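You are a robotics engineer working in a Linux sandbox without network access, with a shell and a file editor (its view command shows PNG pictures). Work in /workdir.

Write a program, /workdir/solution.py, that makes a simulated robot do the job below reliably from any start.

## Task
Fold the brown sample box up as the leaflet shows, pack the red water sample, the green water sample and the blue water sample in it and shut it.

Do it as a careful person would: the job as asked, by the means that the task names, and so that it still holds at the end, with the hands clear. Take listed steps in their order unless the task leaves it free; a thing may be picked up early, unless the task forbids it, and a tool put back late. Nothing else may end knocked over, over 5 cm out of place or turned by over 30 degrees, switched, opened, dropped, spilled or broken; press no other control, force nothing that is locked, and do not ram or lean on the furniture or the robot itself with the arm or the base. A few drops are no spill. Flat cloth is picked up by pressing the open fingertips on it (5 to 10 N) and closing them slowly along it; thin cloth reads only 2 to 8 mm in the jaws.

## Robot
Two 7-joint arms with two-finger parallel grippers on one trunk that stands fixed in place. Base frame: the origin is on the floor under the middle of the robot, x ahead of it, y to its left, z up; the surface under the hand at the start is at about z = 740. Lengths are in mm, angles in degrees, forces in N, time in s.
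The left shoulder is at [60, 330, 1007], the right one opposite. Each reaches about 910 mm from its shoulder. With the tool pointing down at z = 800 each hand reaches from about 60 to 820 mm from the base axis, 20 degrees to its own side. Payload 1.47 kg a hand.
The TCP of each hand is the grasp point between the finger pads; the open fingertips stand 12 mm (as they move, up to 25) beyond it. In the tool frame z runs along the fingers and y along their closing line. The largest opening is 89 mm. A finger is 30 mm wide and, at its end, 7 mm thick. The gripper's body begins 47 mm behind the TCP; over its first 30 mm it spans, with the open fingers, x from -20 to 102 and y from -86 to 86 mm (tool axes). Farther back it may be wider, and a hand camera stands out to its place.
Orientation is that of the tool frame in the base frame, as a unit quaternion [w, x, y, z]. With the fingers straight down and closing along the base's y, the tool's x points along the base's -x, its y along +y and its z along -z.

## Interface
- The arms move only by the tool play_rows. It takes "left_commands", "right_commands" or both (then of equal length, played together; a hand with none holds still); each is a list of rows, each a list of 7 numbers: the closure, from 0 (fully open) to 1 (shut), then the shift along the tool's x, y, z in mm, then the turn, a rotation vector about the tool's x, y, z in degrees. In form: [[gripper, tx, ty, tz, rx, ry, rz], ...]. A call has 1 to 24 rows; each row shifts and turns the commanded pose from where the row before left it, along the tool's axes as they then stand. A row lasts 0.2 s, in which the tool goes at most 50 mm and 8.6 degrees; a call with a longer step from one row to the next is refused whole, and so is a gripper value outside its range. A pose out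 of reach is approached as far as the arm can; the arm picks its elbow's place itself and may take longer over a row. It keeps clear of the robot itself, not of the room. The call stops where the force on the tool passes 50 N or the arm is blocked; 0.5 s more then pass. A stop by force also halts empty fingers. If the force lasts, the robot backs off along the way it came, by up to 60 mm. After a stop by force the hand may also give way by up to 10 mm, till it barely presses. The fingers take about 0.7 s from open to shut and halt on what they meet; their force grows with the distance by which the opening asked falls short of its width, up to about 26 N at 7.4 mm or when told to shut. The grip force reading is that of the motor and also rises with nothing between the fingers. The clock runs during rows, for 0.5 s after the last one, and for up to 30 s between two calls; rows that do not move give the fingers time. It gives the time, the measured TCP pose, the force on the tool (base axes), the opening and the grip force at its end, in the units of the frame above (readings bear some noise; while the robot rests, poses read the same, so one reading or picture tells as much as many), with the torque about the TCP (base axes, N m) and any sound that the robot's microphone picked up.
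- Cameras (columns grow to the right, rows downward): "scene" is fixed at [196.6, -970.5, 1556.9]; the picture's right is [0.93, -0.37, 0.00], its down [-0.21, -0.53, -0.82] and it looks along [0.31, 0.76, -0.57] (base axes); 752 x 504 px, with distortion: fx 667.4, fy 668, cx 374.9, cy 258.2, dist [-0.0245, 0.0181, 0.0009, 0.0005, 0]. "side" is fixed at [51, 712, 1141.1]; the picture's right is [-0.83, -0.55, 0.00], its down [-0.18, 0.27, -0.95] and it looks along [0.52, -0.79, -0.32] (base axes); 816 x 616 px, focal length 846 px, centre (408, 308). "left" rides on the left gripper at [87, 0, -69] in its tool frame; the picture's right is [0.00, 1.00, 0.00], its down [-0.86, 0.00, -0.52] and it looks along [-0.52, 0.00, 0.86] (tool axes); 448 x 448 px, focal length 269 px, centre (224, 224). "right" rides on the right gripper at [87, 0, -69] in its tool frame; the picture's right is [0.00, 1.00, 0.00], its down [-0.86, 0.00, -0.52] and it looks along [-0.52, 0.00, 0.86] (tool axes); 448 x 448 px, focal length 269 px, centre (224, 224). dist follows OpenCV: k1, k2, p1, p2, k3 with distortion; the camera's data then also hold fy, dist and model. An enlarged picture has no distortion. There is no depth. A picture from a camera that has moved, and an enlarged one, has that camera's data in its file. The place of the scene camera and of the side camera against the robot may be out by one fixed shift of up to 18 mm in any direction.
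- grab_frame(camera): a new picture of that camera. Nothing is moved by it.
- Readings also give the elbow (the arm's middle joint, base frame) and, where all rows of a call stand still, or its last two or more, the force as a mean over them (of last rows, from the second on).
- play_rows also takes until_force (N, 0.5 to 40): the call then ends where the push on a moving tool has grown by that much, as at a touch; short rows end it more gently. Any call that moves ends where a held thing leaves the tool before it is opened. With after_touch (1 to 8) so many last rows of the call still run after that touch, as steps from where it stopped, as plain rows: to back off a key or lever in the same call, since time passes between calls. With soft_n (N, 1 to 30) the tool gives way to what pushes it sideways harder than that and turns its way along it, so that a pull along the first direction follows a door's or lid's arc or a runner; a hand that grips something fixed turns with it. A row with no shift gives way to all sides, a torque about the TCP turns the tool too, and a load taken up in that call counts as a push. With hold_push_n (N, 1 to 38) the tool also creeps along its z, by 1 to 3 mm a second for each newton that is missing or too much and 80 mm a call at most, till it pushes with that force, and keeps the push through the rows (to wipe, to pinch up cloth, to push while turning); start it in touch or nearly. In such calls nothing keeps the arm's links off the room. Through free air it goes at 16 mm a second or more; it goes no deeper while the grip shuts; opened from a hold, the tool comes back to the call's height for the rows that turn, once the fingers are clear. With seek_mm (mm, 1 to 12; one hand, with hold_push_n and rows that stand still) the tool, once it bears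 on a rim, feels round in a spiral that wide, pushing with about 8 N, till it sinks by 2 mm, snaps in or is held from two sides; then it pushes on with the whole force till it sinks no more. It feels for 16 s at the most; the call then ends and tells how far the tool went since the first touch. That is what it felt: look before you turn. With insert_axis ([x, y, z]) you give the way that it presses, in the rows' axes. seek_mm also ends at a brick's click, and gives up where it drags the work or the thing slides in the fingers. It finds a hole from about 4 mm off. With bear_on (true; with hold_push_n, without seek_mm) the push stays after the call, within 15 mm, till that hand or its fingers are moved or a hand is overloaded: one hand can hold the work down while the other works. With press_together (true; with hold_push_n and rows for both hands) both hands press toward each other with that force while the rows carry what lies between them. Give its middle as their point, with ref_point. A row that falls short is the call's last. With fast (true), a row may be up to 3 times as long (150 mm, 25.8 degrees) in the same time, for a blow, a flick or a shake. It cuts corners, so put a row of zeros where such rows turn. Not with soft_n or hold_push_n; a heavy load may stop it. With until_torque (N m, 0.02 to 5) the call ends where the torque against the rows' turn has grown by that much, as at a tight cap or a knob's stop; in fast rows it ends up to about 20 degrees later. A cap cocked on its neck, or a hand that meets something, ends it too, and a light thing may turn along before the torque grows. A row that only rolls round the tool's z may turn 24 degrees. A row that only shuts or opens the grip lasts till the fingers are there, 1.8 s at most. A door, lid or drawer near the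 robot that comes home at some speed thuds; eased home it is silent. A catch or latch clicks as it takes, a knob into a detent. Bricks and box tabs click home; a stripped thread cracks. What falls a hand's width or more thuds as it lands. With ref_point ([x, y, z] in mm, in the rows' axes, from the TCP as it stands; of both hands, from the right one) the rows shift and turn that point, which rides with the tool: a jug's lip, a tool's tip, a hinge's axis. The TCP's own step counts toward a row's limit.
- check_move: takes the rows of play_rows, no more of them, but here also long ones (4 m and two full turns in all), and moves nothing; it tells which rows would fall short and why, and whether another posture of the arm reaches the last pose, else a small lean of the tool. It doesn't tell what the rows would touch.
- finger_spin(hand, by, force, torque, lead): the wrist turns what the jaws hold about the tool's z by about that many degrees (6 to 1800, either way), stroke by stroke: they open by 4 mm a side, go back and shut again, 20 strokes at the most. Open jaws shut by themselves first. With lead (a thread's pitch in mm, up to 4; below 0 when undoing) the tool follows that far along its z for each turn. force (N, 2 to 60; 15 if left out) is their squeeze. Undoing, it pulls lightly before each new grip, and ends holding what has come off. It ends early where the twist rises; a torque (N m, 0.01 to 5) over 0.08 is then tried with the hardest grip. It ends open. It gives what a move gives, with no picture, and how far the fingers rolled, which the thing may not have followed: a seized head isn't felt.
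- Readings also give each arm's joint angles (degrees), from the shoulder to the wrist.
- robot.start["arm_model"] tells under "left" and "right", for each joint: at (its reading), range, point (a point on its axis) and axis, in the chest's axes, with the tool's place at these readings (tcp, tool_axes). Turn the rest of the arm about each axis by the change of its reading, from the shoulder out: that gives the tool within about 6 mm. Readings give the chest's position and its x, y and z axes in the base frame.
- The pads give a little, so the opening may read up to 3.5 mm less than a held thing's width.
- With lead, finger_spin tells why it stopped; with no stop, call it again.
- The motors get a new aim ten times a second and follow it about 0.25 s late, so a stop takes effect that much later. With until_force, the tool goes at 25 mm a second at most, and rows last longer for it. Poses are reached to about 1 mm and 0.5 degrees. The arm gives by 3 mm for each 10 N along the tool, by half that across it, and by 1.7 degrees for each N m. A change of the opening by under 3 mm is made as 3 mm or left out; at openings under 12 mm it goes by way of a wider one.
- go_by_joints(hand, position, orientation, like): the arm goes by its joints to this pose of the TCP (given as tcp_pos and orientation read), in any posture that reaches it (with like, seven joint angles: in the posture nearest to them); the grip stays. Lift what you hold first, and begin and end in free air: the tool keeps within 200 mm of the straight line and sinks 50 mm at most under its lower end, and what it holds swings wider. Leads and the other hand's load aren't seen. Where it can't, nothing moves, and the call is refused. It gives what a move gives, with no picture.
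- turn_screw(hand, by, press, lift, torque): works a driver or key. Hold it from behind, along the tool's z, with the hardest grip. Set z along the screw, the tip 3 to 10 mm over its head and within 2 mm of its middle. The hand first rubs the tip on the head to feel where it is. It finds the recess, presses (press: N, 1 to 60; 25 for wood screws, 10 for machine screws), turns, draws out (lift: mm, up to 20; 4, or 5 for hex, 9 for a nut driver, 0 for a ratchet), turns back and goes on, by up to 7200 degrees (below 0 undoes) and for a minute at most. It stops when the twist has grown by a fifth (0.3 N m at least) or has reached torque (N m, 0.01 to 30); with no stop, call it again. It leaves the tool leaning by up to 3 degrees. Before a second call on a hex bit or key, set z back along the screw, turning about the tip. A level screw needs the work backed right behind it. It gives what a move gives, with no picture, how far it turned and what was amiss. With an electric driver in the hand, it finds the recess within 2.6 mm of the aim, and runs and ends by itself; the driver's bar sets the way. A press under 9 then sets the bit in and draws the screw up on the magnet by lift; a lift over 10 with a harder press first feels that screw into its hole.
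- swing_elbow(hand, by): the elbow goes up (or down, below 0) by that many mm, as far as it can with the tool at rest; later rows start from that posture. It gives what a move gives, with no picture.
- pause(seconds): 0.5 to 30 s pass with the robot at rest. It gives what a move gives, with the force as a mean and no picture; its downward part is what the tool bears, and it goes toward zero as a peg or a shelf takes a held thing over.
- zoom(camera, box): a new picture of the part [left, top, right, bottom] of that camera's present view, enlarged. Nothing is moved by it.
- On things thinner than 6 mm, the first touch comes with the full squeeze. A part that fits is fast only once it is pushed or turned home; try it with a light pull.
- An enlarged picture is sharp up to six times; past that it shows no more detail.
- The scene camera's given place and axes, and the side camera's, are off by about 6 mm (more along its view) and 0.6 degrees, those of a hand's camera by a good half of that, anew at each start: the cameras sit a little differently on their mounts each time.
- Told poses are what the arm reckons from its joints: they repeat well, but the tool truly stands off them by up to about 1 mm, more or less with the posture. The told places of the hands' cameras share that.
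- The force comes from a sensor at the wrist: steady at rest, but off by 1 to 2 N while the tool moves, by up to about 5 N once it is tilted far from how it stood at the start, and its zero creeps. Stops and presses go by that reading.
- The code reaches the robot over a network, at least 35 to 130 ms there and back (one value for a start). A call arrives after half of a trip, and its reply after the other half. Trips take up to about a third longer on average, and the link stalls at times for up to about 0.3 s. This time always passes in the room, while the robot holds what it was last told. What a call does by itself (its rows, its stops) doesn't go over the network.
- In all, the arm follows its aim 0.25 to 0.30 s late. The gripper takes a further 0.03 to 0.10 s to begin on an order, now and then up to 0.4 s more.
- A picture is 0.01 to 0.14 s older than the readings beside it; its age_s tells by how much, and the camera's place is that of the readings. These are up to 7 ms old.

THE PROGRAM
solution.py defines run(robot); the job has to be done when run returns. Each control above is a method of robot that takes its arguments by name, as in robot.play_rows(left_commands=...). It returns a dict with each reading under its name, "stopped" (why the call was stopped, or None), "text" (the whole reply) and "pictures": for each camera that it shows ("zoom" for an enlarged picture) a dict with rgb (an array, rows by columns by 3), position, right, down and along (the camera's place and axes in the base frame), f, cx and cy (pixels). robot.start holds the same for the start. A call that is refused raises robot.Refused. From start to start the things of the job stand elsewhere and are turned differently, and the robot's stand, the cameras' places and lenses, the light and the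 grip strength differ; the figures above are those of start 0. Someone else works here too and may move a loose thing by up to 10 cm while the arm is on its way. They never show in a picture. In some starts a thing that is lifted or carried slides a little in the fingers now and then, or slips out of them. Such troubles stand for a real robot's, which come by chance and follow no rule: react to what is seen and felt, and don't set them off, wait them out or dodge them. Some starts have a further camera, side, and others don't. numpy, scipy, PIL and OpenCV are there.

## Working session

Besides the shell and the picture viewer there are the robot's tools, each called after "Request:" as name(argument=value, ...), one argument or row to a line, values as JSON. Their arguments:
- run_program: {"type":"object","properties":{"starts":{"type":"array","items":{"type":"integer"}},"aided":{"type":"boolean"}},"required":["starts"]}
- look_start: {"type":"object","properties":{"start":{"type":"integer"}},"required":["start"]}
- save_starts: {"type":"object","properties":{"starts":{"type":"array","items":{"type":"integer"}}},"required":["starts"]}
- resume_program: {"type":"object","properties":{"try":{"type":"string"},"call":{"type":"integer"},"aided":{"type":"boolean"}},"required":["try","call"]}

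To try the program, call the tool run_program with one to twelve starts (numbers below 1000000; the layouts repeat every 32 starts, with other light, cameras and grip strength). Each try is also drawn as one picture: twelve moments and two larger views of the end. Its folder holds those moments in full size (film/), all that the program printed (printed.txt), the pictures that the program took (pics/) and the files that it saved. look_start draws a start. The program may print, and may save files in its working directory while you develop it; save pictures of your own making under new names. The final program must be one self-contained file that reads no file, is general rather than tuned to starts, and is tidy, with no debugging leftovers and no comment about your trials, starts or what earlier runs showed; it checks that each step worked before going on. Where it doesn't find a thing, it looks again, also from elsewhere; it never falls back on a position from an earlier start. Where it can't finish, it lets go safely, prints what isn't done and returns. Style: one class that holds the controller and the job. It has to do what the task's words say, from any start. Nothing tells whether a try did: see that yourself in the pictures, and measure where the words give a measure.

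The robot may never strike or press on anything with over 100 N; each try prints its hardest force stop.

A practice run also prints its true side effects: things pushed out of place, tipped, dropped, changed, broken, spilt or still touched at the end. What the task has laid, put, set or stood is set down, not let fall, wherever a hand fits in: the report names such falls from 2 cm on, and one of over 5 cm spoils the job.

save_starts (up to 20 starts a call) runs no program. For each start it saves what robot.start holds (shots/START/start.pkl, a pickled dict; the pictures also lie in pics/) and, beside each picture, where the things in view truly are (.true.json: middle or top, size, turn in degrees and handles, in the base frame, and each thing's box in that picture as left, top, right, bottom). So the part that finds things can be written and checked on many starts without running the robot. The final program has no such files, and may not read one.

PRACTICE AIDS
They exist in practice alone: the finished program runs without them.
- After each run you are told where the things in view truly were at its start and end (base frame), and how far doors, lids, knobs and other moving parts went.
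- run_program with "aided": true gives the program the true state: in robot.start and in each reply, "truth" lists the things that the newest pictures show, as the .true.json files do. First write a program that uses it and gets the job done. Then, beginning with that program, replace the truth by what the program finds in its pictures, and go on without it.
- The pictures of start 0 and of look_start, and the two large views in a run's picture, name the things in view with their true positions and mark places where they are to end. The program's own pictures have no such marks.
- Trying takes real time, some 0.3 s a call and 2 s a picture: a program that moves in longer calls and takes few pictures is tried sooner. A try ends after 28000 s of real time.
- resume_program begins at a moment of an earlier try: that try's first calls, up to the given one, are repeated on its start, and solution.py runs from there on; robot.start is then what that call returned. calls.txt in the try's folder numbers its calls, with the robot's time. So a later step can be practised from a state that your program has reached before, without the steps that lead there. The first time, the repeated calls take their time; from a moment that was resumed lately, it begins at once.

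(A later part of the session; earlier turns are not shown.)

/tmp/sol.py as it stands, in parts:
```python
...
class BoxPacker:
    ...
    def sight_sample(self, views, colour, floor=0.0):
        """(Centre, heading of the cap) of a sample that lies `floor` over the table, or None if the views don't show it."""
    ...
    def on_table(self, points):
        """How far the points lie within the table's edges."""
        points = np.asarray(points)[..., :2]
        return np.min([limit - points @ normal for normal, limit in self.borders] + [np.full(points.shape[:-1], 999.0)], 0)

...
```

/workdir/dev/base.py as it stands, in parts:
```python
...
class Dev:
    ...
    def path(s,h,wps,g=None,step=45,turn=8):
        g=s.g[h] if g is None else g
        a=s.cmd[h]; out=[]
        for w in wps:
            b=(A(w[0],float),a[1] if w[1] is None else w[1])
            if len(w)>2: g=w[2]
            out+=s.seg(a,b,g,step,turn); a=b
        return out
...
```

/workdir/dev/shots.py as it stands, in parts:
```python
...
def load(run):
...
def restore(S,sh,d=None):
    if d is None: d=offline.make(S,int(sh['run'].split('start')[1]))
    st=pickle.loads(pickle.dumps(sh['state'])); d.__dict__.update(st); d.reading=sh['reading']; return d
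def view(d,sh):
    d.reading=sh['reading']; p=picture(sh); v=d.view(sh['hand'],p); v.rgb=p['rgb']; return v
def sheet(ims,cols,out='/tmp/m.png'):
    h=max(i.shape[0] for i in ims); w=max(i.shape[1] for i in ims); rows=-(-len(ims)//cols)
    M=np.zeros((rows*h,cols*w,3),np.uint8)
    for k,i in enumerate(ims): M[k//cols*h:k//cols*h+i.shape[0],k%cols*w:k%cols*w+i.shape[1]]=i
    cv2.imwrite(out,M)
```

```bash
cd /workdir; cat src/25_see.py; cat build.py; cat dev/devsub.py
```

```text
    # ---- Seeing, with the cameras on the hands. ----

    def view(self, hand, picture=None):
        """A picture, prepared for measuring; `clear` marks where the robot itself is not in the way."""
        picture = picture or self.robot.grab_frame(camera=hand)["pictures"][hand]
        logs = np.log(cv2.GaussianBlur(picture["rgb"].astype(np.float32), (0, 0), 0.7) + 10)
        view = SimpleNamespace(hand=hand, logs=logs, light=logs.mean(2), warmth=logs[..., 0] - logs[..., 2],
                               position=vec(*picture["position"]), f=picture["f"], middle=vec(picture["cx"], picture["cy"]) - 0.5,
                               axes=np.column_stack([picture[axis] for axis in ("right", "down", "along")]))
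        view.clear = np.zeros_like(view.light)
        view.clear[3:-35, 3:-3] = 1
        for side in HANDS:
            balls = self.arm_balls(self.pose(side), None if side == hand else self.forward(side, self.joints(side)[None])[2][0])
            for pixel, depth, radius in zip(self.project(view, balls[:, :3]), (balls[:, :3] - view.position) @ view.axes[:, 2], balls[:, 3]):
                if depth > 1.6 * radius + 20:
                    cv2.circle(view.clear, tuple(int(v) for v in pixel), int(view.f * (radius + 6) / (depth - 0.3 * radius)), 0, -1)
        return view

    def project(self, view, points):
        mount = self.mounts[view.hand]
        local = ((points - view.position) @ view.axes - mount[:3]) @ turn(mount[3:])
        return view.middle + view.f * local[..., :2] / np.maximum(local[..., 2:], 1.0)

    def from_above(self, view, image, height=0.0):
        """The image laid out on the level plane `height` over the table, cell by cell of the map."""
        return pick(image, self.project(view, np.dstack([MAP, np.full(MAP.shape[:2], self.table + height)])))

    def shape_in(self, view, angles=None):
        """The part of the picture that the box covers."""
        rotations, shifts = self.frames(angles)
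        mask = np.zeros(view.light.shape, np.uint8)
        for rotation, shift, (_, _, _, outline) in zip(rotations, shifts, PANELS.values()):
            for z in (-1.0, 1.0):
                corners = self.project(view, np.array([(x, y, z) for x, y in outline]) @ rotation.T + shift)
                cv2.fillPoly(mask, [np.clip(corners * 16, -1e6, 1e6).astype(np.int32)], 1, shift=4)
        return mask.astype(np.float32)

    def contour(self, view):
        """The box's outline against its surroundings: panel numbers, flat points, pixels and outward directions."""
        faces = RIM_POINT + np.multiply.outer((-CARD / 2, CARD / 2), UP)[:, None]
        low, high, ahead = self.project(view, self.placed(RIM_PANEL, np.array([*faces, faces[0] + RIM_WAY])))
        across = (ahead - low)[:, ::-1] * (1, -1)
        across /= np.linalg.norm(across, axis=1, keepdims=True) + 1e-9
        mask, found = self.shape_in(view), []
        for outward in (across, -across):
            upper = (np.sum((high - low) * outward, 1) > 0)[:, None]
            pixels = np.where(upper, high, low)
            good = (pick(mask, pixels + 2 * outward) + pick(mask, pixels + 5 * outward) < 0.2) & (pick(mask, pixels - 2 * outward) > 0.5)
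            good &= pick(view.clear, pixels + 4 * outward) * pick(view.clear, pixels - 4 * outward) > 0.9
            found.append((RIM_PANEL[good], np.where(upper, faces[1], faces[0])[good], pixels[good], outward[good]))
        return [np.concatenate(parts) for parts in zip(*found)]

    @staticmethod
    def edge_near(view, pixels, outward, reach):
        """How far out from each pixel the card ends, and how plainly."""
        offsets = np.arange(-reach - 1.5, reach + 1.6, 0.5)
        lines = pixels[:, None] + offsets[None, :, None] * outward[:, None]
        aside = outward[:, None, ::-1] * (1, -1)
        warmth, light = (sum(pick(image, lines + k * aside) for k in (-1, 0, 1)) / 3 for image in (view.warmth, view.light))
        steps = warmth[:, :-4] - warmth[:, 4:] + 0.3 * np.abs(light[:, :-4] - light[:, 4:])
        best, rows = 1 + np.argmax(steps[:, 1:-1], 1), np.arange(len(pixels))
        before, peak, after = (steps[rows, best + k] for k in (-1, 0, 1))
        fine = np.clip(0.5 * (after - before) / np.maximum(2 * peak - before - after, 1e-6), -1, 1)
        return offsets[best + 2] + 0.5 * fine, peak

    def fit_box(self, views, calibrate=False):
        """Moves the model of the box onto its outline in the views; returns the share of the outline that is confirmed.

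        Bent creases that nothing locks may give a little. To `calibrate` is to fit the cameras' mounts and the table too."""
        def adopt(values):
            self.centre, self.yaw, self.angles = values[:2], values[2], {**self.angles, **dict(zip(loose, values[3:]))}
            if calibrate:
                self.table, self.mounts = values[-13], dict(zip(HANDS, values[-12:].reshape(2, 6)))

        def misfit(values):
            adopt(values)
            errors = [weights * np.sum((self.project(view, self.placed(panels, points)) - targets) * outward, 1)
                      for view, panels, points, targets, outward, weights in matches]
            return np.concatenate(errors + [(values - first) / spread])

        loose = [name for name, angle in self.angles.items() if abs(angle) > 5 and ("wall top" in self.todo or name not in LOCKED)]
        first, spread = vec(*self.centre, self.yaw, *map(self.angles.get, loose)), vec(10, 10, 3, *[2] * len(loose))
        if calibrate:
            first = np.concatenate([first, [self.table], *self.mounts.values()])
            spread = np.concatenate([spread, [0.5], *[(2, 2, 2, 0.25, 0.25, 0.25)] * 2])
        fits = []
        for reaches in ((9, 5, 3), (3, 3)):
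            values = first
            for reach in reaches:
                adopt(values)
                matches = []
                for view in views:
                    panels, points, pixels, outward = self.contour(view)
                    offsets, strength = self.edge_near(view, pixels, outward, reach)
                    matches.append((view, panels, points, pixels + offsets[:, None] * outward, outward, np.clip(strength / 0.2, 0, 1)))
                values = optimize.least_squares(misfit, values, loss="soft_l1" if reach > 5 else "cauchy", f_scale=0.7,
                                                x_scale=spread, max_nfev=8).x
            adopt(values)
            fits.append((self.agreement(views), values))
        share, values = max(fits, key=lambda fit: fit[0])
        adopt(values)
        return share

    def agreement(self, views):
        """The share of the expected outline that the views show, in the direction in which it is least."""
        hits, total = np.zeros(2), np.full(2, 6.0)
        for view in views:
            panels, points, pixels, outward = self.contour(view)
            offsets, strength = self.edge_near(view, pixels, outward, 5)
            spots = self.placed(panels, points)
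            for k, way in enumerate((self.way(1, 0), self.way(0, 1))):
                shift = self.project(view, spots + way) - pixels
                share = np.sum(shift * outward, 1) ** 2 / (np.sum(shift ** 2, 1) + 1e-9)
                hits[k] += share @ ((np.abs(offsets) < 2) & (strength > 0.05))
                total[k] += share.sum()
        return float((hits / total).min())

    @staticmethod
    def edge_maps(view):
        """For twelve directions, how much the picture speaks for (up to 0.6) or against (-0.4) an edge that runs so."""
        slopes, maps = np.array([slope_of(view.light), slope_of(view.warmth)]), []
        for angle in range(0, 180, 15):
            along, across = (np.linalg.norm(slopes @ np.float32(level(angle + a)[:2]), axis=0) for a in (0, 90))
            kernel = np.exp(-np.sum(((np.indices((9, 9)).T - 4) @ turn(angle * UP)[:2, :2] / (3.0, 0.5)) ** 2, 2))
            strength = np.maximum(cv2.filter2D(across - 1.3 * along, -1, kernel / kernel.sum()), 0)
            strength = cv2.GaussianBlur(cv2.dilate(strength / (strength + 0.02), np.ones((3, 3))), (0, 0), 0.8)
            maps.append(strength - 0.4)
        return np.array(maps)

    def rim_match(self, views, angles):
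        """How well the edges that the box would show with these angles match those in the views: in sum, and per pixel."""
        rotations, shifts = self.frames(angles)
        bends = vec(180, *({**self.angles, **angles}.get(name, 0.0) for name in NAMES[1:]))
        edge = bends[RIM_CREASE] > 35
        panels = RIM_PANEL[edge]
        points, ahead = (np.einsum("nij,nj->ni", rotations[panels], flat[edge]) + shifts[panels] for flat in (RIM_POINT, RIM_POINT + 6 * RIM_WAY))
        total, length = 0.0, 200.0
        for view in views:
            eyes = np.einsum("kji,kj->ki", rotations, view.position - shifts)[:, None]
            ends = (points - shifts[:, None]) @ rotations
            behind = (eyes[..., 2] * ends[..., 2] < 0) & (np.abs(ends[..., 2]) > CARD / 2)
            hits = ends + (eyes - ends) * np.where(behind, ends[..., 2] / (ends[..., 2] - eyes[..., 2] + 1e-9), 0)[..., None]
            cells = np.clip(hits[..., :2] + 300.5, 0, 599).astype(int)
            seen = ~np.any(behind & (CHART[cells[..., 1], cells[..., 0]] == np.arange(len(NAMES))[:, None]), 0)
            pixels = self.project(view, points[seen])
            ways = self.project(view, ahead[seen]) - pixels
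            lengths = np.linalg.norm(ways, axis=1)
            cover = np.exp(-distance.cdist(pixels, pixels, "sqeuclidean") / 14.0) @ lengths / 6.6
            columns, rows = np.clip(pixels + 0.5, 0, vec(*view.light.shape[::-1]) - 1).astype(int).T
            directions = np.round(np.degrees(np.arctan2(ways[:, 1], ways[:, 0])) / 15).astype(int) % 12
            weights = view.clear[rows, columns] * lengths / np.maximum(cover, 1.0)
            total, length = total + view.edges[directions, rows, columns] @ weights, length + weights.sum()
        return total, total / length

    def measure(self, views, creases, *sweeps):
        """Bends a chain of creases, singly and in opposed pairs, by each sweep of angles in turn to match the views best."""
        least = vec(*(-45 if name in EARS else 0 for name in creases))
        first = angles = vec(*(self.angles.get(name, 0.0) for name in creases))
        singles = np.eye(len(creases))
        for sweep, way in itertools.product(sweeps, [*singles, *(singles[:-1] - singles[1:])]):
            trials = [angles] + [trial for trial in angles + np.outer(sweep, way) if np.all((least <= trial) & (trial < 112))]
            angles = max(trials, key=lambda trial: self.rim_match(views, dict(zip(creases, trial)))[0] - 0.4 * np.minimum(np.abs(trial - first), 25).sum())
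        self.angles = {**self.angles, **dict(zip(creases, angles))}

    def locate_box(self, views, guesses, turns):
        """Finds the box, from where it was or else anywhere, and the angles of the creases for which there are guesses.
        Tells whether the views agree with the result."""
        for view in views:
            view.edges = self.edge_maps(view)
        start, fits = (self.centre, self.yaw, self.angles), []
        for anywhere in (False, True):
            for guess in guesses:
                self.centre, self.yaw, self.angles = *start[:2], {**start[2], **guess}
                if anywhere:
                    self.search_box(views, turns)
                self.fit_box(views)
                self.measure(views, list(guess), range(-120, 121, 5), range(-10, 11, 2))
                for name in (*EARS, "left side", "right side") if set(EARS) & set(self.todo) else ():
                    self.measure(views, [name], range(-30, 31, 3))
                self.fit_box(views)
                fits.append((*self.rim_match(views, {}), self.centre, self.yaw, self.angles))
            _, match, self.centre, self.yaw, self.angles = max(fits, key=lambda fit: fit[0])
            self.found = fits
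            if match > (0.2 if anywhere else 0.28):
                return True
        self.centre, self.yaw, self.angles = start
        return False

    def search_box(self, views, turns):
        """Tries the box's outline at every place of the map, turned by each of `turns`, and adopts the best."""
        slopes = []
        for view in views:
            slope = slope_of(cv2.GaussianBlur(self.from_above(view, view.warmth), (0, 0), 0.8))
            slope *= (cv2.erode(self.from_above(view, view.clear), np.ones((5, 5))) > 0.9)[..., None]
            slopes.append(cv2.GaussianBlur(slope / (np.linalg.norm(slope, axis=2, keepdims=True) + 0.02), (0, 0), 1.0))
        best, half = (-np.inf,), 85
        for self.yaw in self.yaw + np.asarray(turns):
            score = 0
            for view, slope in zip(views, slopes):
                rays = self.placed(RIM_PANEL, RIM_POINT) - view.position
                spots = view.position[:2] + rays[:, :2] * (self.table - view.position[2]) / rays[:, 2:] - self.centre
                shape = np.zeros((2 * half + 1,) * 2, np.float32)
                for number in range(len(PANELS)):
                    cv2.fillPoly(shape, [((spots[RIM_PANEL == number] / CELL + half) * 16).astype(np.int32)], 1, shift=4)
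                rim = slope_of(cv2.morphologyEx(shape, cv2.MORPH_CLOSE, np.ones((3, 3))))
                score = score + sum(cv2.filter2D(slope[..., k], -1, rim[..., k], borderType=cv2.BORDER_CONSTANT) for k in (0, 1))
            cell = np.unravel_index(np.argmax(score), score.shape)
            best = max(best, (score[cell], *MAP[cell], wrap(self.yaw)))
        self.centre, self.yaw = vec(*best[1:3]), best[3]

    def sample_match(self, view, tint, centres, angle, floor, spread):
        """For a sample at each of the centres, the share of its outline across which its colour fades, within `spread` mm."""
        points = SAMPLE_POINTS @ turn(angle * UP).T + vec(*centres.mean(0), self.table + floor)
        corners = self.project(view, points)
        hull = cv2.convexHull(corners.astype(np.float32), returnPoints=False)[:, 0]
        hull = np.append(hull, hull[0])
        edges = np.diff(corners[hull], axis=0)
        lengths = np.linalg.norm(edges, axis=1) + 1e-6
        marks = np.interp(np.linspace(0, lengths.sum(), 40, endpoint=False), [0, *np.cumsum(lengths)], range(len(hull)))
        edge, part = marks.astype(int), (marks % 1)[:, None]
        rim = (1 - part) * points[hull[edge]] + part * points[hull[edge + 1]]
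        outward = (edges / lengths[:, None])[edge, ::-1] * (1, -1) * (1 + spread * view.f / np.linalg.norm(points[0] - view.position))
        pixels = self.project(view, rim + np.pad(centres - centres.mean(0), ((0, 0), (0, 1)))[:, None])
        steps = (pick(tint, pixels - outward) - pick(tint, pixels + outward)) * (pick(view.clear, pixels + outward) > 0.9)
        return np.mean(steps / (np.abs(steps) + 0.15), 1)

    def fit_sample(self, tinted, centre, angles, floor, reach):
        """(Match, centre, heading) of the best fitting sample within `reach` of the centre, in pairs of a view and its tint."""
< truncated lines 230-253 >
...15), floor, 36.0))
        fits = [self.fit_sample(tinted, centre, angle + np.add.outer((0, 180), np.arange(-12, 13, 2)).ravel(), floor, 8.0)
                for _, centre, angle in sorted(guesses, key=lambda guess: -guess[0])[:3]]
        match, centre, angle = max(fits, key=lambda fit: fit[0], default=(0.0, None, None))
        return (centre, angle) if match > 0.3 else None

    def edge_cells(self, view):
        """The cells of the map where the view shows an edge beside box and samples, its slope, and whether it is brown on white."""
        clear = cv2.erode(self.from_above(view, view.clear * (1 - self.shape_in(view))), np.ones((5, 5))) > 0.9
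        for centre, _ in self.samples.values():
            clear &= np.linalg.norm(MAP - centre, axis=2) > 55
        light, warmth = (slope_of(self.from_above(view, cv2.GaussianBlur(image, (0, 0), 0.8))) for image in (view.light, view.warmth))
        slope = light + warmth * np.sign(np.sum(light * warmth, 2, keepdims=True))
        edge = clear & (np.linalg.norm(slope, axis=2) > 0.04)
        drawn = (np.linalg.norm(warmth, axis=2) > 0.05) & (np.sum(light * warmth, 2) < -0.004)
        return MAP[edge], slope[edge], drawn[edge]

    def on_table(self, points):
        """How far the points lie within the table's edges."""
        points = np.asarray(points)[..., :2]
        return np.min([limit - points @ normal for normal, limit in self.borders] + [np.full(points.shape[:-1], 999.0)], 0)

    def on_top(self, spots):
        return np.column_stack([spots, np.full(len(spots), self.table)])

    def off_leaflet(self, points):
        """How far the points lie before the leaflet, which leans back from its foot."""
        if self.leaflet is None:
            return np.full(len(points), 999.0)
        normal, foot = self.leaflet
        heights = points[:, 2] - self.table
        return np.maximum((foot - points[:, :2] @ normal) * cos(25) + heights * sin(25), heights - 280)

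    @staticmethod
    def line_votes(spots, slopes, angles):
        """How much edge lies along each straight line, by the heading of its normal and its distance in cells."""
        votes = []
        for angle in angles:
            weights = np.abs(slopes @ level(angle)[:2]) - 3 * np.abs(slopes @ level(angle + 90)[:2])
            cells = np.clip(spots @ level(angle)[:2] / CELL + 0.5, 0, 160).astype(int)
            votes.append(np.bincount(cells, np.clip(weights / 0.06, 0, 1) * (cells > 15), 161)[:160])
        votes = ndimage.uniform_filter1d(np.array(votes), 3) * CELL
        return votes - ndimage.uniform_filter1d(votes, 15)

    def find_table(self, edges):
        """Finds the table's edges beside the box and before it: long straight lines on which the views agree."""
        self.borders, angles = [], np.arange(70, 291)
        while len(self.borders) < 5:
            votes = np.array([self.line_votes(spots[inside] - self.centre, slopes[inside], angles)
                              for spots, slopes, _ in edges for inside in [self.on_table(spots) > 14]])
            support = votes.sum(0) - votes.max(0)
            index, far = np.unravel_index(np.argmax(support), support.shape)
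            if support.max() < 260:
                return
            normal = level(angles[index])[:2]
            self.borders.append((normal, far * CELL + normal @ self.centre))

    def find_leaflet(self, edges):
        """Finds the largest patch of drawings on the table, and the line along its foot."""
        def cells(spots):
            return tuple(np.round((spots - MAP[0, 0]) / CELL).astype(int).T[::-1])

        marks = np.concatenate([spots[drawn & (self.on_table(spots) > 20)] for spots, _, drawn in edges])
        density = np.zeros(MAP.shape[:2])
        np.add.at(density, cells(marks), 1)
        labels, _ = ndimage.label(ndimage.gaussian_filter(density, 5) > 0.06)
        sizes = np.bincount(labels[cells(marks)], minlength=2)[1:]
        self.leaflet = None
        if sizes.max() > 100:
            patch = labels == 1 + np.argmax(sizes)
            marks = marks[patch[cells(marks)]]
            angles = heading(marks.mean(0) - self.centre) + np.arange(-50, 51)
            patch = ndimage.binary_dilation(patch, iterations=5)
            sharpness = sum(np.sum(self.line_votes(spots[near] - self.centre, slopes[near], angles) ** 2, 1)
                            for spots, slopes, _ in edges for near in [patch[cells(spots)] & (self.on_table(spots) > 20)])
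            normal = level(angles[np.argmax(sharpness)])[:2]
            self.leaflet = normal, np.percentile(marks @ normal, 2) - 15
#!/usr/bin/env python3
"""build.py            -> final program
build.py dev [guided] [RUN CALL] [extra.py] -> dev program (resuming from the state saved in RUN at CALL)"""
import sys,glob,pickle,os
parts=[open(p).read() for p in sorted(glob.glob('/workdir/src/[0-8]*.py'))]
a=sys.argv[1:]
if a:
    parts.append(open('/workdir/dev/devsub.py').read())
    resume='None'
    runs=[x for x in a if x.startswith('runs/')]
    if runs:
        call=int(a[a.index(runs[0])+1]); states=pickle.load(open(f'/workdir/{runs[0]}/dev.pkl','rb'))[1]
        k=max(c for c in states if c<=call); print('state of call',k,states[k]['todo'][:1])
        resume=f'({call}, pickle.loads({pickle.dumps(states[k])!r}))'
    parts.append(f'''

Dev.guided = {'guided' in a}
RESUME = {resume}
if RESUME:
    Dev.do_job = Dev.go_on


def run(robot):
    Dev(robot, RESUME).run()
''')
    parts+=['\n\n'+open(x).read() for x in a if x.endswith('.py')]
else:
    parts.append(open('/workdir/src/90_run.py').read())
open(os.environ.get('OUT','/workdir/solution.py'),'w').write(''.join(parts))
compile(''.join(parts),'solution.py','exec')


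import pickle, time, traceback
np.set_printoptions(precision=1, suppress=True, linewidth=200)
SHORT = {'left side':'Ls','right side':'Rs','left front ear':'Lf','right front ear':'Rf','left back ear':'Lb','right back ear':'Rb','front wall':'A','wall top':'B','inner wall':'C','back wall':'D','lid':'L','left wing':'Lw','right wing':'Rw','flap':'F'}
PIV = {'right side':(81.5,0),'left side':(-81.5,0),'front wall':(0,-66.5),'back wall':(0,66.5)}
STATE = ("table", "borders", "leaflet", "mounts", "centre", "yaw", "angles", "samples", "packed", "todo", "model", "chest", "girth")


class Proxy:
    def __init__(self, robot, dev):
        self._r, self._d = robot, dev
        self.start, self.Refused = robot.start, robot.Refused

    def __getattr__(self, name):
        f = getattr(self._r, name)
        def call(**k):
            r = f(**k)
            self._d.calls += 1
            self._d.note(r)
            return r
        return call


class Dev(BoxPacker):
    guided = False

    def __init__(self, robot, resume=None):
        self.calls, self.th, self.fresh, self.shots, self.states, self.tag, self.quiet = 0, {}, set(), [], {}, "", False
        self.file = open("log.txt", "w")
        proxy = Proxy(robot, self)
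        self.note(robot.start)
        if resume:
            self.calls, state = resume
            proxy.start = {**proxy.pause(seconds=0.5), "arm_model": state["model"]}
        super().__init__(proxy)
        if resume:
            self.__dict__.update(state)
            for h in HANDS:
                w = self.aim[h][2]
                self.aim[h] = self.aim[h][:2] + (0.0 if w < 2 else FULL_OPEN if w > 87 else w,)

    def log(self, *a):
        print(f"[{self.calls} {self.reading['time_s']:.0f}s]", *a, file=self.file, flush=True)

    def note(self, r):
        t = r.get("truth")
        if t:
            t = t.get("things", []) if isinstance(t, dict) else t
            names = [x["name"].replace("brown sample box", "").replace("lid wing", "wing").replace("lid flap", "flap").replace(" water sample", "").strip() or "box" for x in t]
            self.th.update(zip(names, t))
            self.fresh |= set(names)

    def true_place(self):
        if "box" not in self.fresh:
            return None
        A, B = [(0, 0)], [self.th["box"]["centre"][:2]]
        for k, p in PIV.items():
            if k in self.fresh:
                A.append(p); B.append(self.th[k]["pivot"][:2])
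        a, b = np.array(A) @ [1, 1j], np.array(B) @ [1, 1j]
        r = np.exp(1j * np.radians(self.th["box"]["yaw"]))
        if len(A) > 3:
            r = np.sum((b - b.mean()) * np.conj(a - a.mean())); r /= abs(r)
        c = b.mean() - r * a.mean()
        return vec(c.real, c.imag), float(np.degrees(np.angle(r)))

    def true_angles(self):
        return {k: self.th[k]["now"] for k in SHORT if k in self.th}

    def state(self):
        return pickle.loads(pickle.dumps({k: getattr(self, k) for k in STATE}))

    def save(self):
        self.states[self.calls] = self.state()
        pickle.dump((self.shots, self.states), open("dev.pkl", "wb"))

    def view(self, hand, picture=None):
        if hand == "left" or self.calls != getattr(self, "last_view", -1):
            self.fresh = set()
        v = super().view(hand, picture)
        self.last_view = self.calls
        st = self.state(); st.pop("model")
        self.shots.append(dict(call=self.calls, hand=hand, tag=self.tag, state=st, fresh=set(self.fresh), truth=dict(self.th), place=self.true_place(),
                               reading={k: x for k, x in self.reading.items() if k not in ("pictures", "text", "truth", "arm_model")}))
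        return v

    def compare(self, what, loose=()):
        place = self.true_place()
        text = f"{what} at {self.centre} {self.yaw:.1f} " + " ".join(f"{SHORT[k]}={self.angles[k]:.0f}" for k in loose)
        if place:
            e, a = self.centre - place[0], wrap(self.yaw - place[1])
            bad = np.linalg.norm(e) > 4 or abs(a) > 1.6
            text += f" err {e} {a:.1f} {'VISION-OFF' if bad else ''} true " + " ".join(f"{SHORT[k]}={x:.0f}" for k, x in self.true_angles().items() if abs(x) > 1.5)
            if self.guided:
                if bad:
                    self.centre, self.yaw = place
                if what.startswith("check"):
                    self.angles.update(self.true_angles())
        self.log("##", text)

    def survey(self):
        self.tag = "survey"
        super().survey()
        self.compare("survey")
        self.log("## table", round(self.table, 1), [(round(heading(n)), round(l)) for n, l in self.borders], "leaflet", self.leaflet and (round(heading(self.leaflet[0])), round(self.leaflet[1])), self.samples)

    def fit_box(self, *a, **k):
        c, y = self.centre, self.yaw
        r = super().fit_box(*a, **k)
        if self.tag.startswith("hover"):
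            self.log("## agreement", round(r, 2), round(np.linalg.norm(self.centre - c), 1), round(self.yaw - y, 1))
        return r

    def hover(self, goals, hands):
        self.tag = "hover " + self.todo[0]
        super().hover(goals, hands)
        self.compare("hover")

    def check_box(self, guesses=({},), *a, **k):
        loose = list(guesses[0])
        self.tag = "check " + ",".join(loose)
        n = len(self.shots)
        super().check_box(guesses, *a, **k)
        self.compare(f"check{(len(self.shots) - n) // 2} {max(f[1] for f in self.found):.2f} {self.unseen or ''}", loose)

    def untwist(self, hands):
        before = [self.joints(h) for h in HANDS]
        r = super().untwist(hands)
        if r:
            self.log("## UNTWIST", *before, *[self.joints(h) for h in HANDS])
        return r

    def extra_views(self):
        pass

    def insist(self, what, attempt, done):
        self.save()
        self.log("#### ", what)
        def tried():
            try:
                attempt()
            except (Trouble, self.robot.Refused) as e:
                self.log("## TROUBLE", e)
                raise
        super().insist(what, tried, done)

    def choose_pair(self, step):
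        c = super().choose_pair(step)
        self.last_choice = c
        return c

    def bear_down(self, hand, force):
        c = self.last_choice
        self.log("## pair", round(c.margin), c.worker, c.index, c.holder, c.hold)
        super().bear_down(hand, force)

    def drag(self, path):
        self.log("## drag", path[0], "->", path[-1], self.in_the_way(path))
        super().drag(path)

    def carry(self, colour, places, *a):
        self.tag = "carry " + colour
        self.log("## carry", colour, self.samples[colour], "->", places[0][:2])
        r = super().carry(colour, places, *a)
        self.log("## carried", r, self.samples[colour])
        return r

    def choose_carry(self, *a):
        r = super().choose_carry(*a)
        self.log("## grip", r and r[:3])
        return r

    def st(self, hand, tag=""):
        p, R = self.pose(hand), np.array([self.way(1, 0), self.way(0, 1), UP])
        tip = p[0] + p[1][:, 2] * tip_reach(p[2])
        self.log(tag, hand[0], "tip", R @ (tip - self.at(0, 0)), "e", R @ (p[0] - self.aim[hand][0]), "F", R @ self.force(hand), "w", round(p[2], 1), round(self.aim[hand][2], 1), "g", self.reading[hand + "_gripper_force"])

    def play(self, tracks, **o):
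        stop = super().play(tracks, **o)
        for hand in tracks:
            self.st(hand, f"{len(tracks[hand]):2d}")
        for l in self.reading["text"].split("\n"):
            if "short" in l:
                self.log("## SHORT", l[:200])
        if stop and "as much as was asked" not in stop:
            self.log("## STOP", stop[:120])
        for l in self.reading["text"].split("\n"):
            if l.startswith("heard"):
                self.log("## SOUND", l)
        return stop

    def wait(self, seconds):
        super().wait(seconds)
        if self.watch and self.todo and self.todo[0] in self.watched:
            self.st(self.last_choice.worker, "wait")
            self.peek(self.last_choice.worker)

    def peek(self, hand, tag=""):
        self.robot.grab_frame(camera=self.peek_with or hand)
        self.log("## peek", tag, " ".join(f"{SHORT[k]}={x:.0f}" for k, x in self.true_angles().items() if abs(x) > 1.5 and SHORT[k] in self.watch))

    watch, chunk, peek_with = (), 99, None

    def stroke(self, hand, track):
        if not (self.watch and self.todo and self.todo[0] in self.watched):
            return super().stroke(hand, track)
        for k in range(0, len(track), self.chunk):
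            super().stroke(hand, track[k:k + self.chunk])
            if np.abs(self.force(hand)).max() > 1.5:
                self.peek(hand)

    def raise_elbows(self):
        before = [vec(*self.reading[h + "_elbow"]) for h in HANDS]
        super().raise_elbows()
        self.log("elbows", *[(b.round(), (self.reading[h + "_elbow"] - b).round(), round(np.linalg.norm(self.inverse(h, [self.pose(h)])[1][0, 3] - self.reading[h + "_elbow"]))) for h, b in zip(HANDS, before)])

    def run(self):
        try:
            super().run()
        except Exception:
            self.log("## CRASH", traceback.format_exc())
            print("CRASH")
        self.save()
        self.log("## END", self.todo)
```

```bash
cd /workdir; sed -n 225,262p src/25_see.py; cat dev/shots.py; cat sum.sh brief.sh detail.sh; ./brief.sh 057_start50 40 80 | head -60
```

```text
        steps = (pick(tint, pixels - outward) - pick(tint, pixels + outward)) * (pick(view.clear, pixels + outward) > 0.9)
        return np.mean(steps / (np.abs(steps) + 0.15), 1)

    def fit_sample(self, tinted, centre, angles, floor, reach):
        """(Match, centre, heading) of the best fitting sample within `reach` of the centre, in pairs of a view and its tint."""
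        shifts = np.linspace(-reach, reach, 17)
        centres = centre + np.array(list(itertools.product(shifts, shifts)))
        matches = np.array([[self.sample_match(view, tint, centres, angle, floor, reach / 10) for angle in angles] for view, tint in tinted])
        match = np.sort(matches, 0)[len(tinted) // 2:].mean(0)
        row, column = np.unravel_index(np.argmax(match), match.shape)
        return match.max(), centres[column], wrap(angles[row])

    def sight_sample(self, views, colour, floor=0.0):
        """(Centre, heading of the cap) of a sample that lies `floor` over the table, or None if the views don't show it."""
        tinted, guesses = [], []
        for view in views:
            red, green, blue = view.logs.transpose(2, 0, 1)
            tint = {"red": np.minimum(red - green - 0.6, red - green - 1.5 * (green - blue) - 0.2),
                    "green": np.minimum(green - red - 0.2, green - blue - 0.1),
                    "blue": np.minimum(blue - red - 0.4, blue - green - 0.2)}[colour]
            size = 2 + int(7 * view.f / (view.position[2] - self.table))
            tinted.append((view, cv2.morphologyEx(np.minimum(tint, 0.2), cv2.MORPH_CLOSE, np.ones((size | 1,) * 2))))
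            labels, _ = ndimage.label(cv2.morphologyEx(np.uint8(tinted[-1][1] * view.clear > 0), cv2.MORPH_OPEN, np.ones((3, 3))))
            sizes = np.bincount(labels.ravel())[1:]
            for label in 1 + np.argsort(-sizes)[:min(3, np.sum(sizes > 25))]:
                ray = view.axes @ vec(*(np.argwhere(labels == label).mean(0)[::-1] - view.middle), view.f)
                spot = view.position + ray * (self.table + floor + 20 - view.position[2]) / ray[2]
                if unit(ray)[2] < -0.4 and self.on_table(spot) > -20:
                    guesses.append(self.fit_sample(tinted[-1:], spot[:2], np.arange(0, 360, 15), floor, 36.0))
        fits = [self.fit_sample(tinted, centre, angle + np.add.outer((0, 180), np.arange(-12, 13, 2)).ravel(), floor, 8.0)
                for _, centre, angle in sorted(guesses, key=lambda guess: -guess[0])[:3]]
        match, centre, angle = max(fits, key=lambda fit: fit[0], default=(0.0, None, None))
        return (centre, angle) if match > 0.3 else None

    def edge_cells(self, view):
        """The cells of the map where the view shows an edge beside box and samples, its slope, and whether it is brown on white."""
        clear = cv2.erode(self.from_above(view, view.clear * (1 - self.shape_in(view))), np.ones((5, 5))) > 0.9
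        for centre, _ in self.samples.values():
"""Rebuild views of a dev run offline."""
import sys,pickle,json,os,glob; sys.path.insert(0,'/workdir/dev'); sys.path.insert(0,'/workdir')
import offline, numpy as np, cv2
from scipy.spatial.transform import Rotation
def load(run):
    shots,states=pickle.load(open(f'/workdir/runs/{run}/dev.pkl','rb'))
    files={h:[(p,np.array(json.load(open(p[:-4]+'.json'))['position'])) for p in sorted(glob.glob(f'/workdir/runs/{run}/pics/*_{h}.png'),key=lambda p:int(os.path.basename(p).split('_')[0]))] for h in ('left','right')}
    at={'left':0,'right':0}
    for s in shots:
        h=s['hand']; w,x,y,z=s['reading'][h+'_orientation']; cam=np.array(s['reading'][h+'_tcp_pos'])+Rotation.from_quat([x,y,z,w]).apply([87,0,-69])
        s['run']=run; s['path']=None
        for k in range(at[h],len(files[h])):
            if np.linalg.norm(files[h][k][1]-cam)<3: s['path']=files[h][k][0]; at[h]=k+1; break
    return [s for s in shots if s['path']],states
def picture(sh):
    p=sh['path']; j=json.load(open(p[:-4]+'.json')); j['rgb']=cv2.imread(p)[...,::-1].copy(); return j
def restore(S,sh,d=None):
    if d is None: d=offline.make(S,int(sh['run'].split('start')[1]))
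    st=pickle.loads(pickle.dumps(sh['state'])); d.__dict__.update(st); d.reading=sh['reading']; return d
def view(d,sh):
    d.reading=sh['reading']; p=picture(sh); v=d.view(sh['hand'],p); v.rgb=p['rgb']; return v
def sheet(ims,cols,out='/tmp/m.png'):
    h=max(i.shape[0] for i in ims); w=max(i.shape[1] for i in ims); rows=-(-len(ims)//cols)
    M=np.zeros((rows*h,cols*w,3),np.uint8)
    for k,i in enumerate(ims): M[k//cols*h:k//cols*h+i.shape[0],k%cols*w:k%cols*w+i.shape[1]]=i
    cv2.imwrite(out,M)
#!/bin/bash
# sum.sh RUN: unusual lines
grep -E "TROUBLE|STOP|SHORT|VISION|UNTWIST|CRASH|check[2-9]|check1 0\.[0-2]|## (carry|drag)|END" runs/$1/log.txt | grep -v "held thing" | sed -E 's/ true .*//; s/^\[([0-9]+) [0-9]+s\] #+ */\1 /; s/array//g; s/np.float64//g; s/  +/ /g; s/out of reach, approached as far as the arm can//; s/\(1 is at the shoulder\)//' | cut -c1-${W:-100} | tr '\n' ';'; echo
#!/bin/bash
# brief.sh RUN [from] [to]: key lines
sed -n "/####.*${2:-.}/,/####.*${3:-zzz}/p" runs/$1/log.txt | grep "##" | grep -v -E "## (hover.*[0-9]  true|peek|grip|carried)" | sed -E 's/ at \[[^]]*\] [-0-9.]+//; s/err \[[^]]*\] [-0-9.]+//; s/^\[([0-9]+) [0-9]+s\] #+ */\1 /; s/fold the //; s/array//g; s/  +/ /g; s/stopped in row/row/' | cut -c1-${W:-110} | tr '\n' ';'; echo
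#!/bin/bash
# detail.sh RUN from to
sed -n "/####.*$2/,/####.*$3/p" runs/$1/log.txt | grep -v -E "elbows|agreement" | sed -E 's/^\[([0-9]+) [0-9]+s\]/\1/; s/\[ +/[/g; s/  +/ /g' | awk '/peek/{sub(/.*peek/,""); printf " |%s",$0; next}{printf "\n%s",substr($0,1,115)}'; echo
```

```bash
cd /workdir; cat dev/offline.py | head -40; cat > /tmp/a.py <<'E'
import sys; sys.path.insert(0,'/workdir/dev')
from shots import *
import solution as S
shots,states=load('057_start50')
sel=[s for s in shots if s['tag'].startswith('carry')]
print([(s['call'],s['hand']) for s in sel])
ims=[cv2.imread(s['path']) for s in sel[:6]]
sheet(ims,3)
E
OMP_NUM_THREADS=1 python3 /tmp/a.py; grep -n "carry\|grip" runs/057_start50/log.txt | head
```

```text
import pickle,sys,types,glob,numpy as np
sys.path.insert(0,'/workdir')
def load():
    m=types.ModuleType('sol'); src=''.join(open(p).read() for p in sorted(glob.glob('/workdir/src/[0-8]*.py')))
    open('/tmp/sol.py','w').write(src)
    exec(compile(src,'/tmp/sol.py','exec'),m.__dict__); return m
class Fake:
    def __init__(s,n): s.start=pickle.load(open(f'/workdir/shots/{n%32}/start.pkl','rb'))
def make(S,n=3,centre=(422,-26),yaw=-91):
    d=S.BoxPacker(Fake(n)); d.centre=np.array(centre,float); d.yaw=yaw
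    return d
[(39, 'left'), (53, 'left'), (56, 'left'), (57, 'right'), (60, 'left'), (62, 'left'), (63, 'right'), (65, 'left'), (67, 'left'), (68, 'right'), (70, 'left'), (73, 'left'), (74, 'right'), (158, 'left'), (161, 'left'), (162, 'right'), (164, 'left'), (166, 'left'), (167, 'right'), (169, 'left'), (171, 'left'), (172, 'right'), (176, 'left'), (179, 'left'), (180, 'right'), (193, 'left'), (196, 'left'), (197, 'right'), (201, 'left'), (204, 'left'), (205, 'right'), (208, 'left'), (210, 'left'), (211, 'right'), (213, 'left'), (215, 'left'), (216, 'right'), (231, 'left'), (234, 'left'), (235, 'right'), (238, 'left'), (241, 'left'), (242, 'right'), (245, 'left'), (248, 'left'), (249, 'right'), (251, 'left'), (254, 'left'), (255, 'right'), (270, 'left'), (272, 'left'), (273, 'right'), (275, 'left'), (277, 'left'), (278, 'right'), (282, 'left'), (284, 'left'), (285, 'right'), (289, 'left'), (291, 'left'), (292, 'right')]
48:[36 70s] ## grip ('left', (0, 0), 24.0)
49:[36 70s] ## grip ('left', (0, 0), 24.0)
50:[36 70s] ## grip ('left', (0, 20), 24.0)
52:[36 70s] ## grip ('left', (0, 0), 24.0)
53:[36 70s] ## carry red (array([422.3, -95.6]), np.float64(13.0)) -> (array([720., 320.]), -0.8680514497455426)
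54:[36 70s] ## grip ('left', (0, 0), 24.0)
72:[49 112s] ## grip ('left', (0, 20), 24.0)
73:[49 112s] ## carry green (array([ 507.9, -193.4]), np.float64(3.0)) -> (array([760., 180.]), -12.094757077012101)
74:[49 112s] ## grip ('left', (0, 20), 24.0)
87:[57 120s] ## grip ('left', (0, 20), 24.0)
```

View /tmp/m.png

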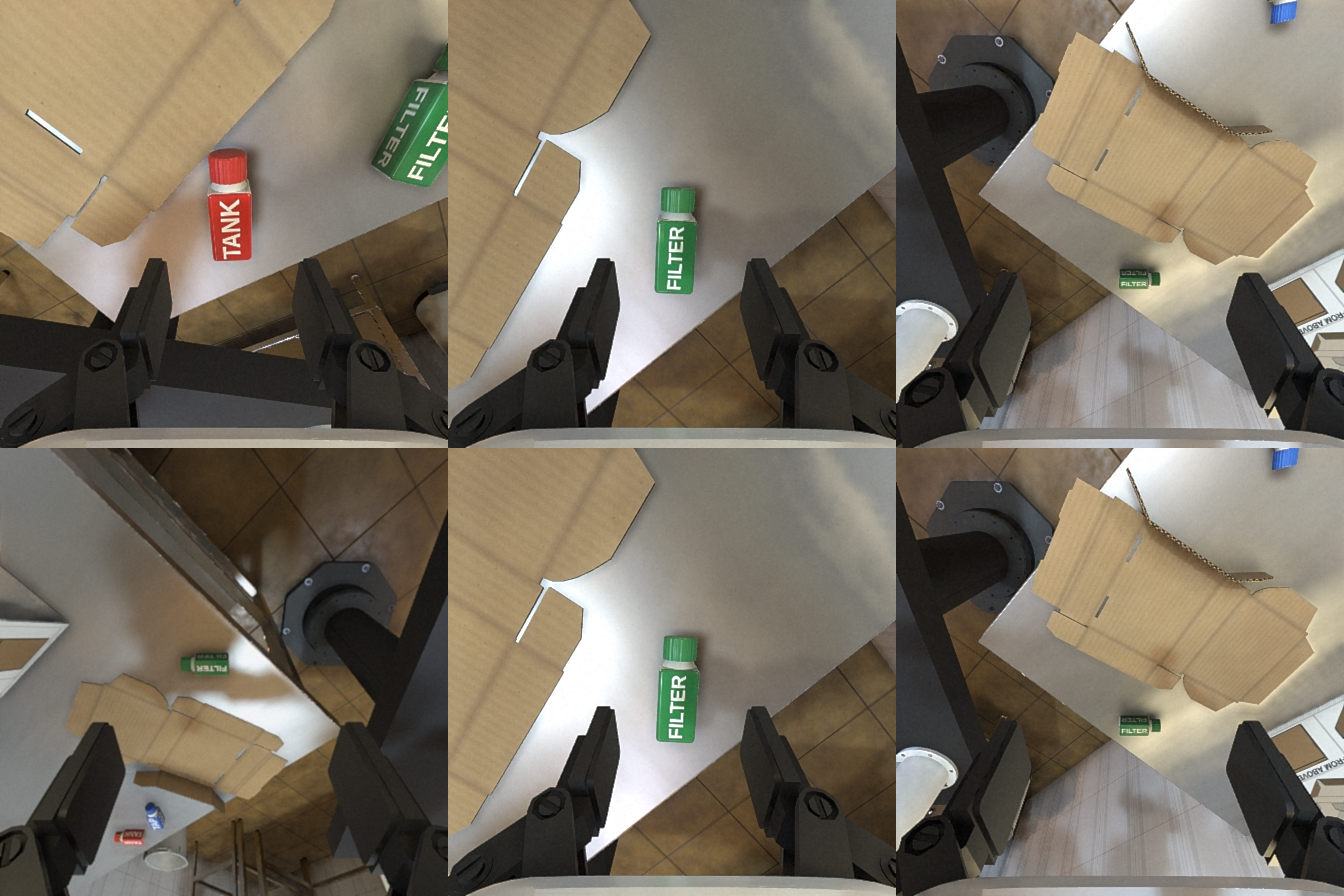

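```bash
cd /workdir; cat > /tmp/a.py <<'E'
import sys; sys.path.insert(0,'/workdir/dev')
from shots import *
S=offline.load()
shots,states=load('057_start50')
sel=[s for s in shots if s['tag'].startswith('carry')]
sh=sel[1]; d=restore(S,sh); v=view(d,sh)
print(d.borders, d.samples, sh['truth']['green'])
o=d.fit_sample
def f(t,c,a,fl,r):
    x=o(t,c,a,fl,r); print('fit',c,r,x); return x
d.fit_sample=f
print(d.sight_sample([v],'green'))
red,green,blue=v.logs.transpose(2,0,1)
tint=np.minimum(green-red-.2,green-blue-.1)
sheet([cv2.cvtColor(np.uint8(np.clip(128+tint*400,0,255)),cv2.COLOR_GRAY2BGR),cv2.cvtColor(np.uint8(v.clear*255),cv2.COLOR_GRAY2BGR)],2)
print(d.on_table(np.array([[508,-194.]])))
E
OMP_NUM_THREADS=1 python3 /tmp/a.py
```

```text
[(array([-0.70710678, -0.70710678]), np.float64(-149.75889132171216)), (array([-0.70710678,  0.70710678]), np.float64(-195.00553721263486)), (array([-0.40673664, -0.91354546]), np.float64(-52.94908093762419))] {'red': (array([720., 320.]), -0.8680514497455426), 'green': (array([ 507.8786797 , -193.39784977]), np.float64(3.0)), 'blue': (array([645.14589866, 225.61022531]), np.float64(-79.0))} {'name': 'green water sample', 'centre': [508.0, -194.0, 754.0], 'size': [75.0, 28.0, 28.0], 'yaw': 1.0, 'tilt': 0, 'foot_top_z': [740.0, 768.0]}
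None
[-23.55468504]
```

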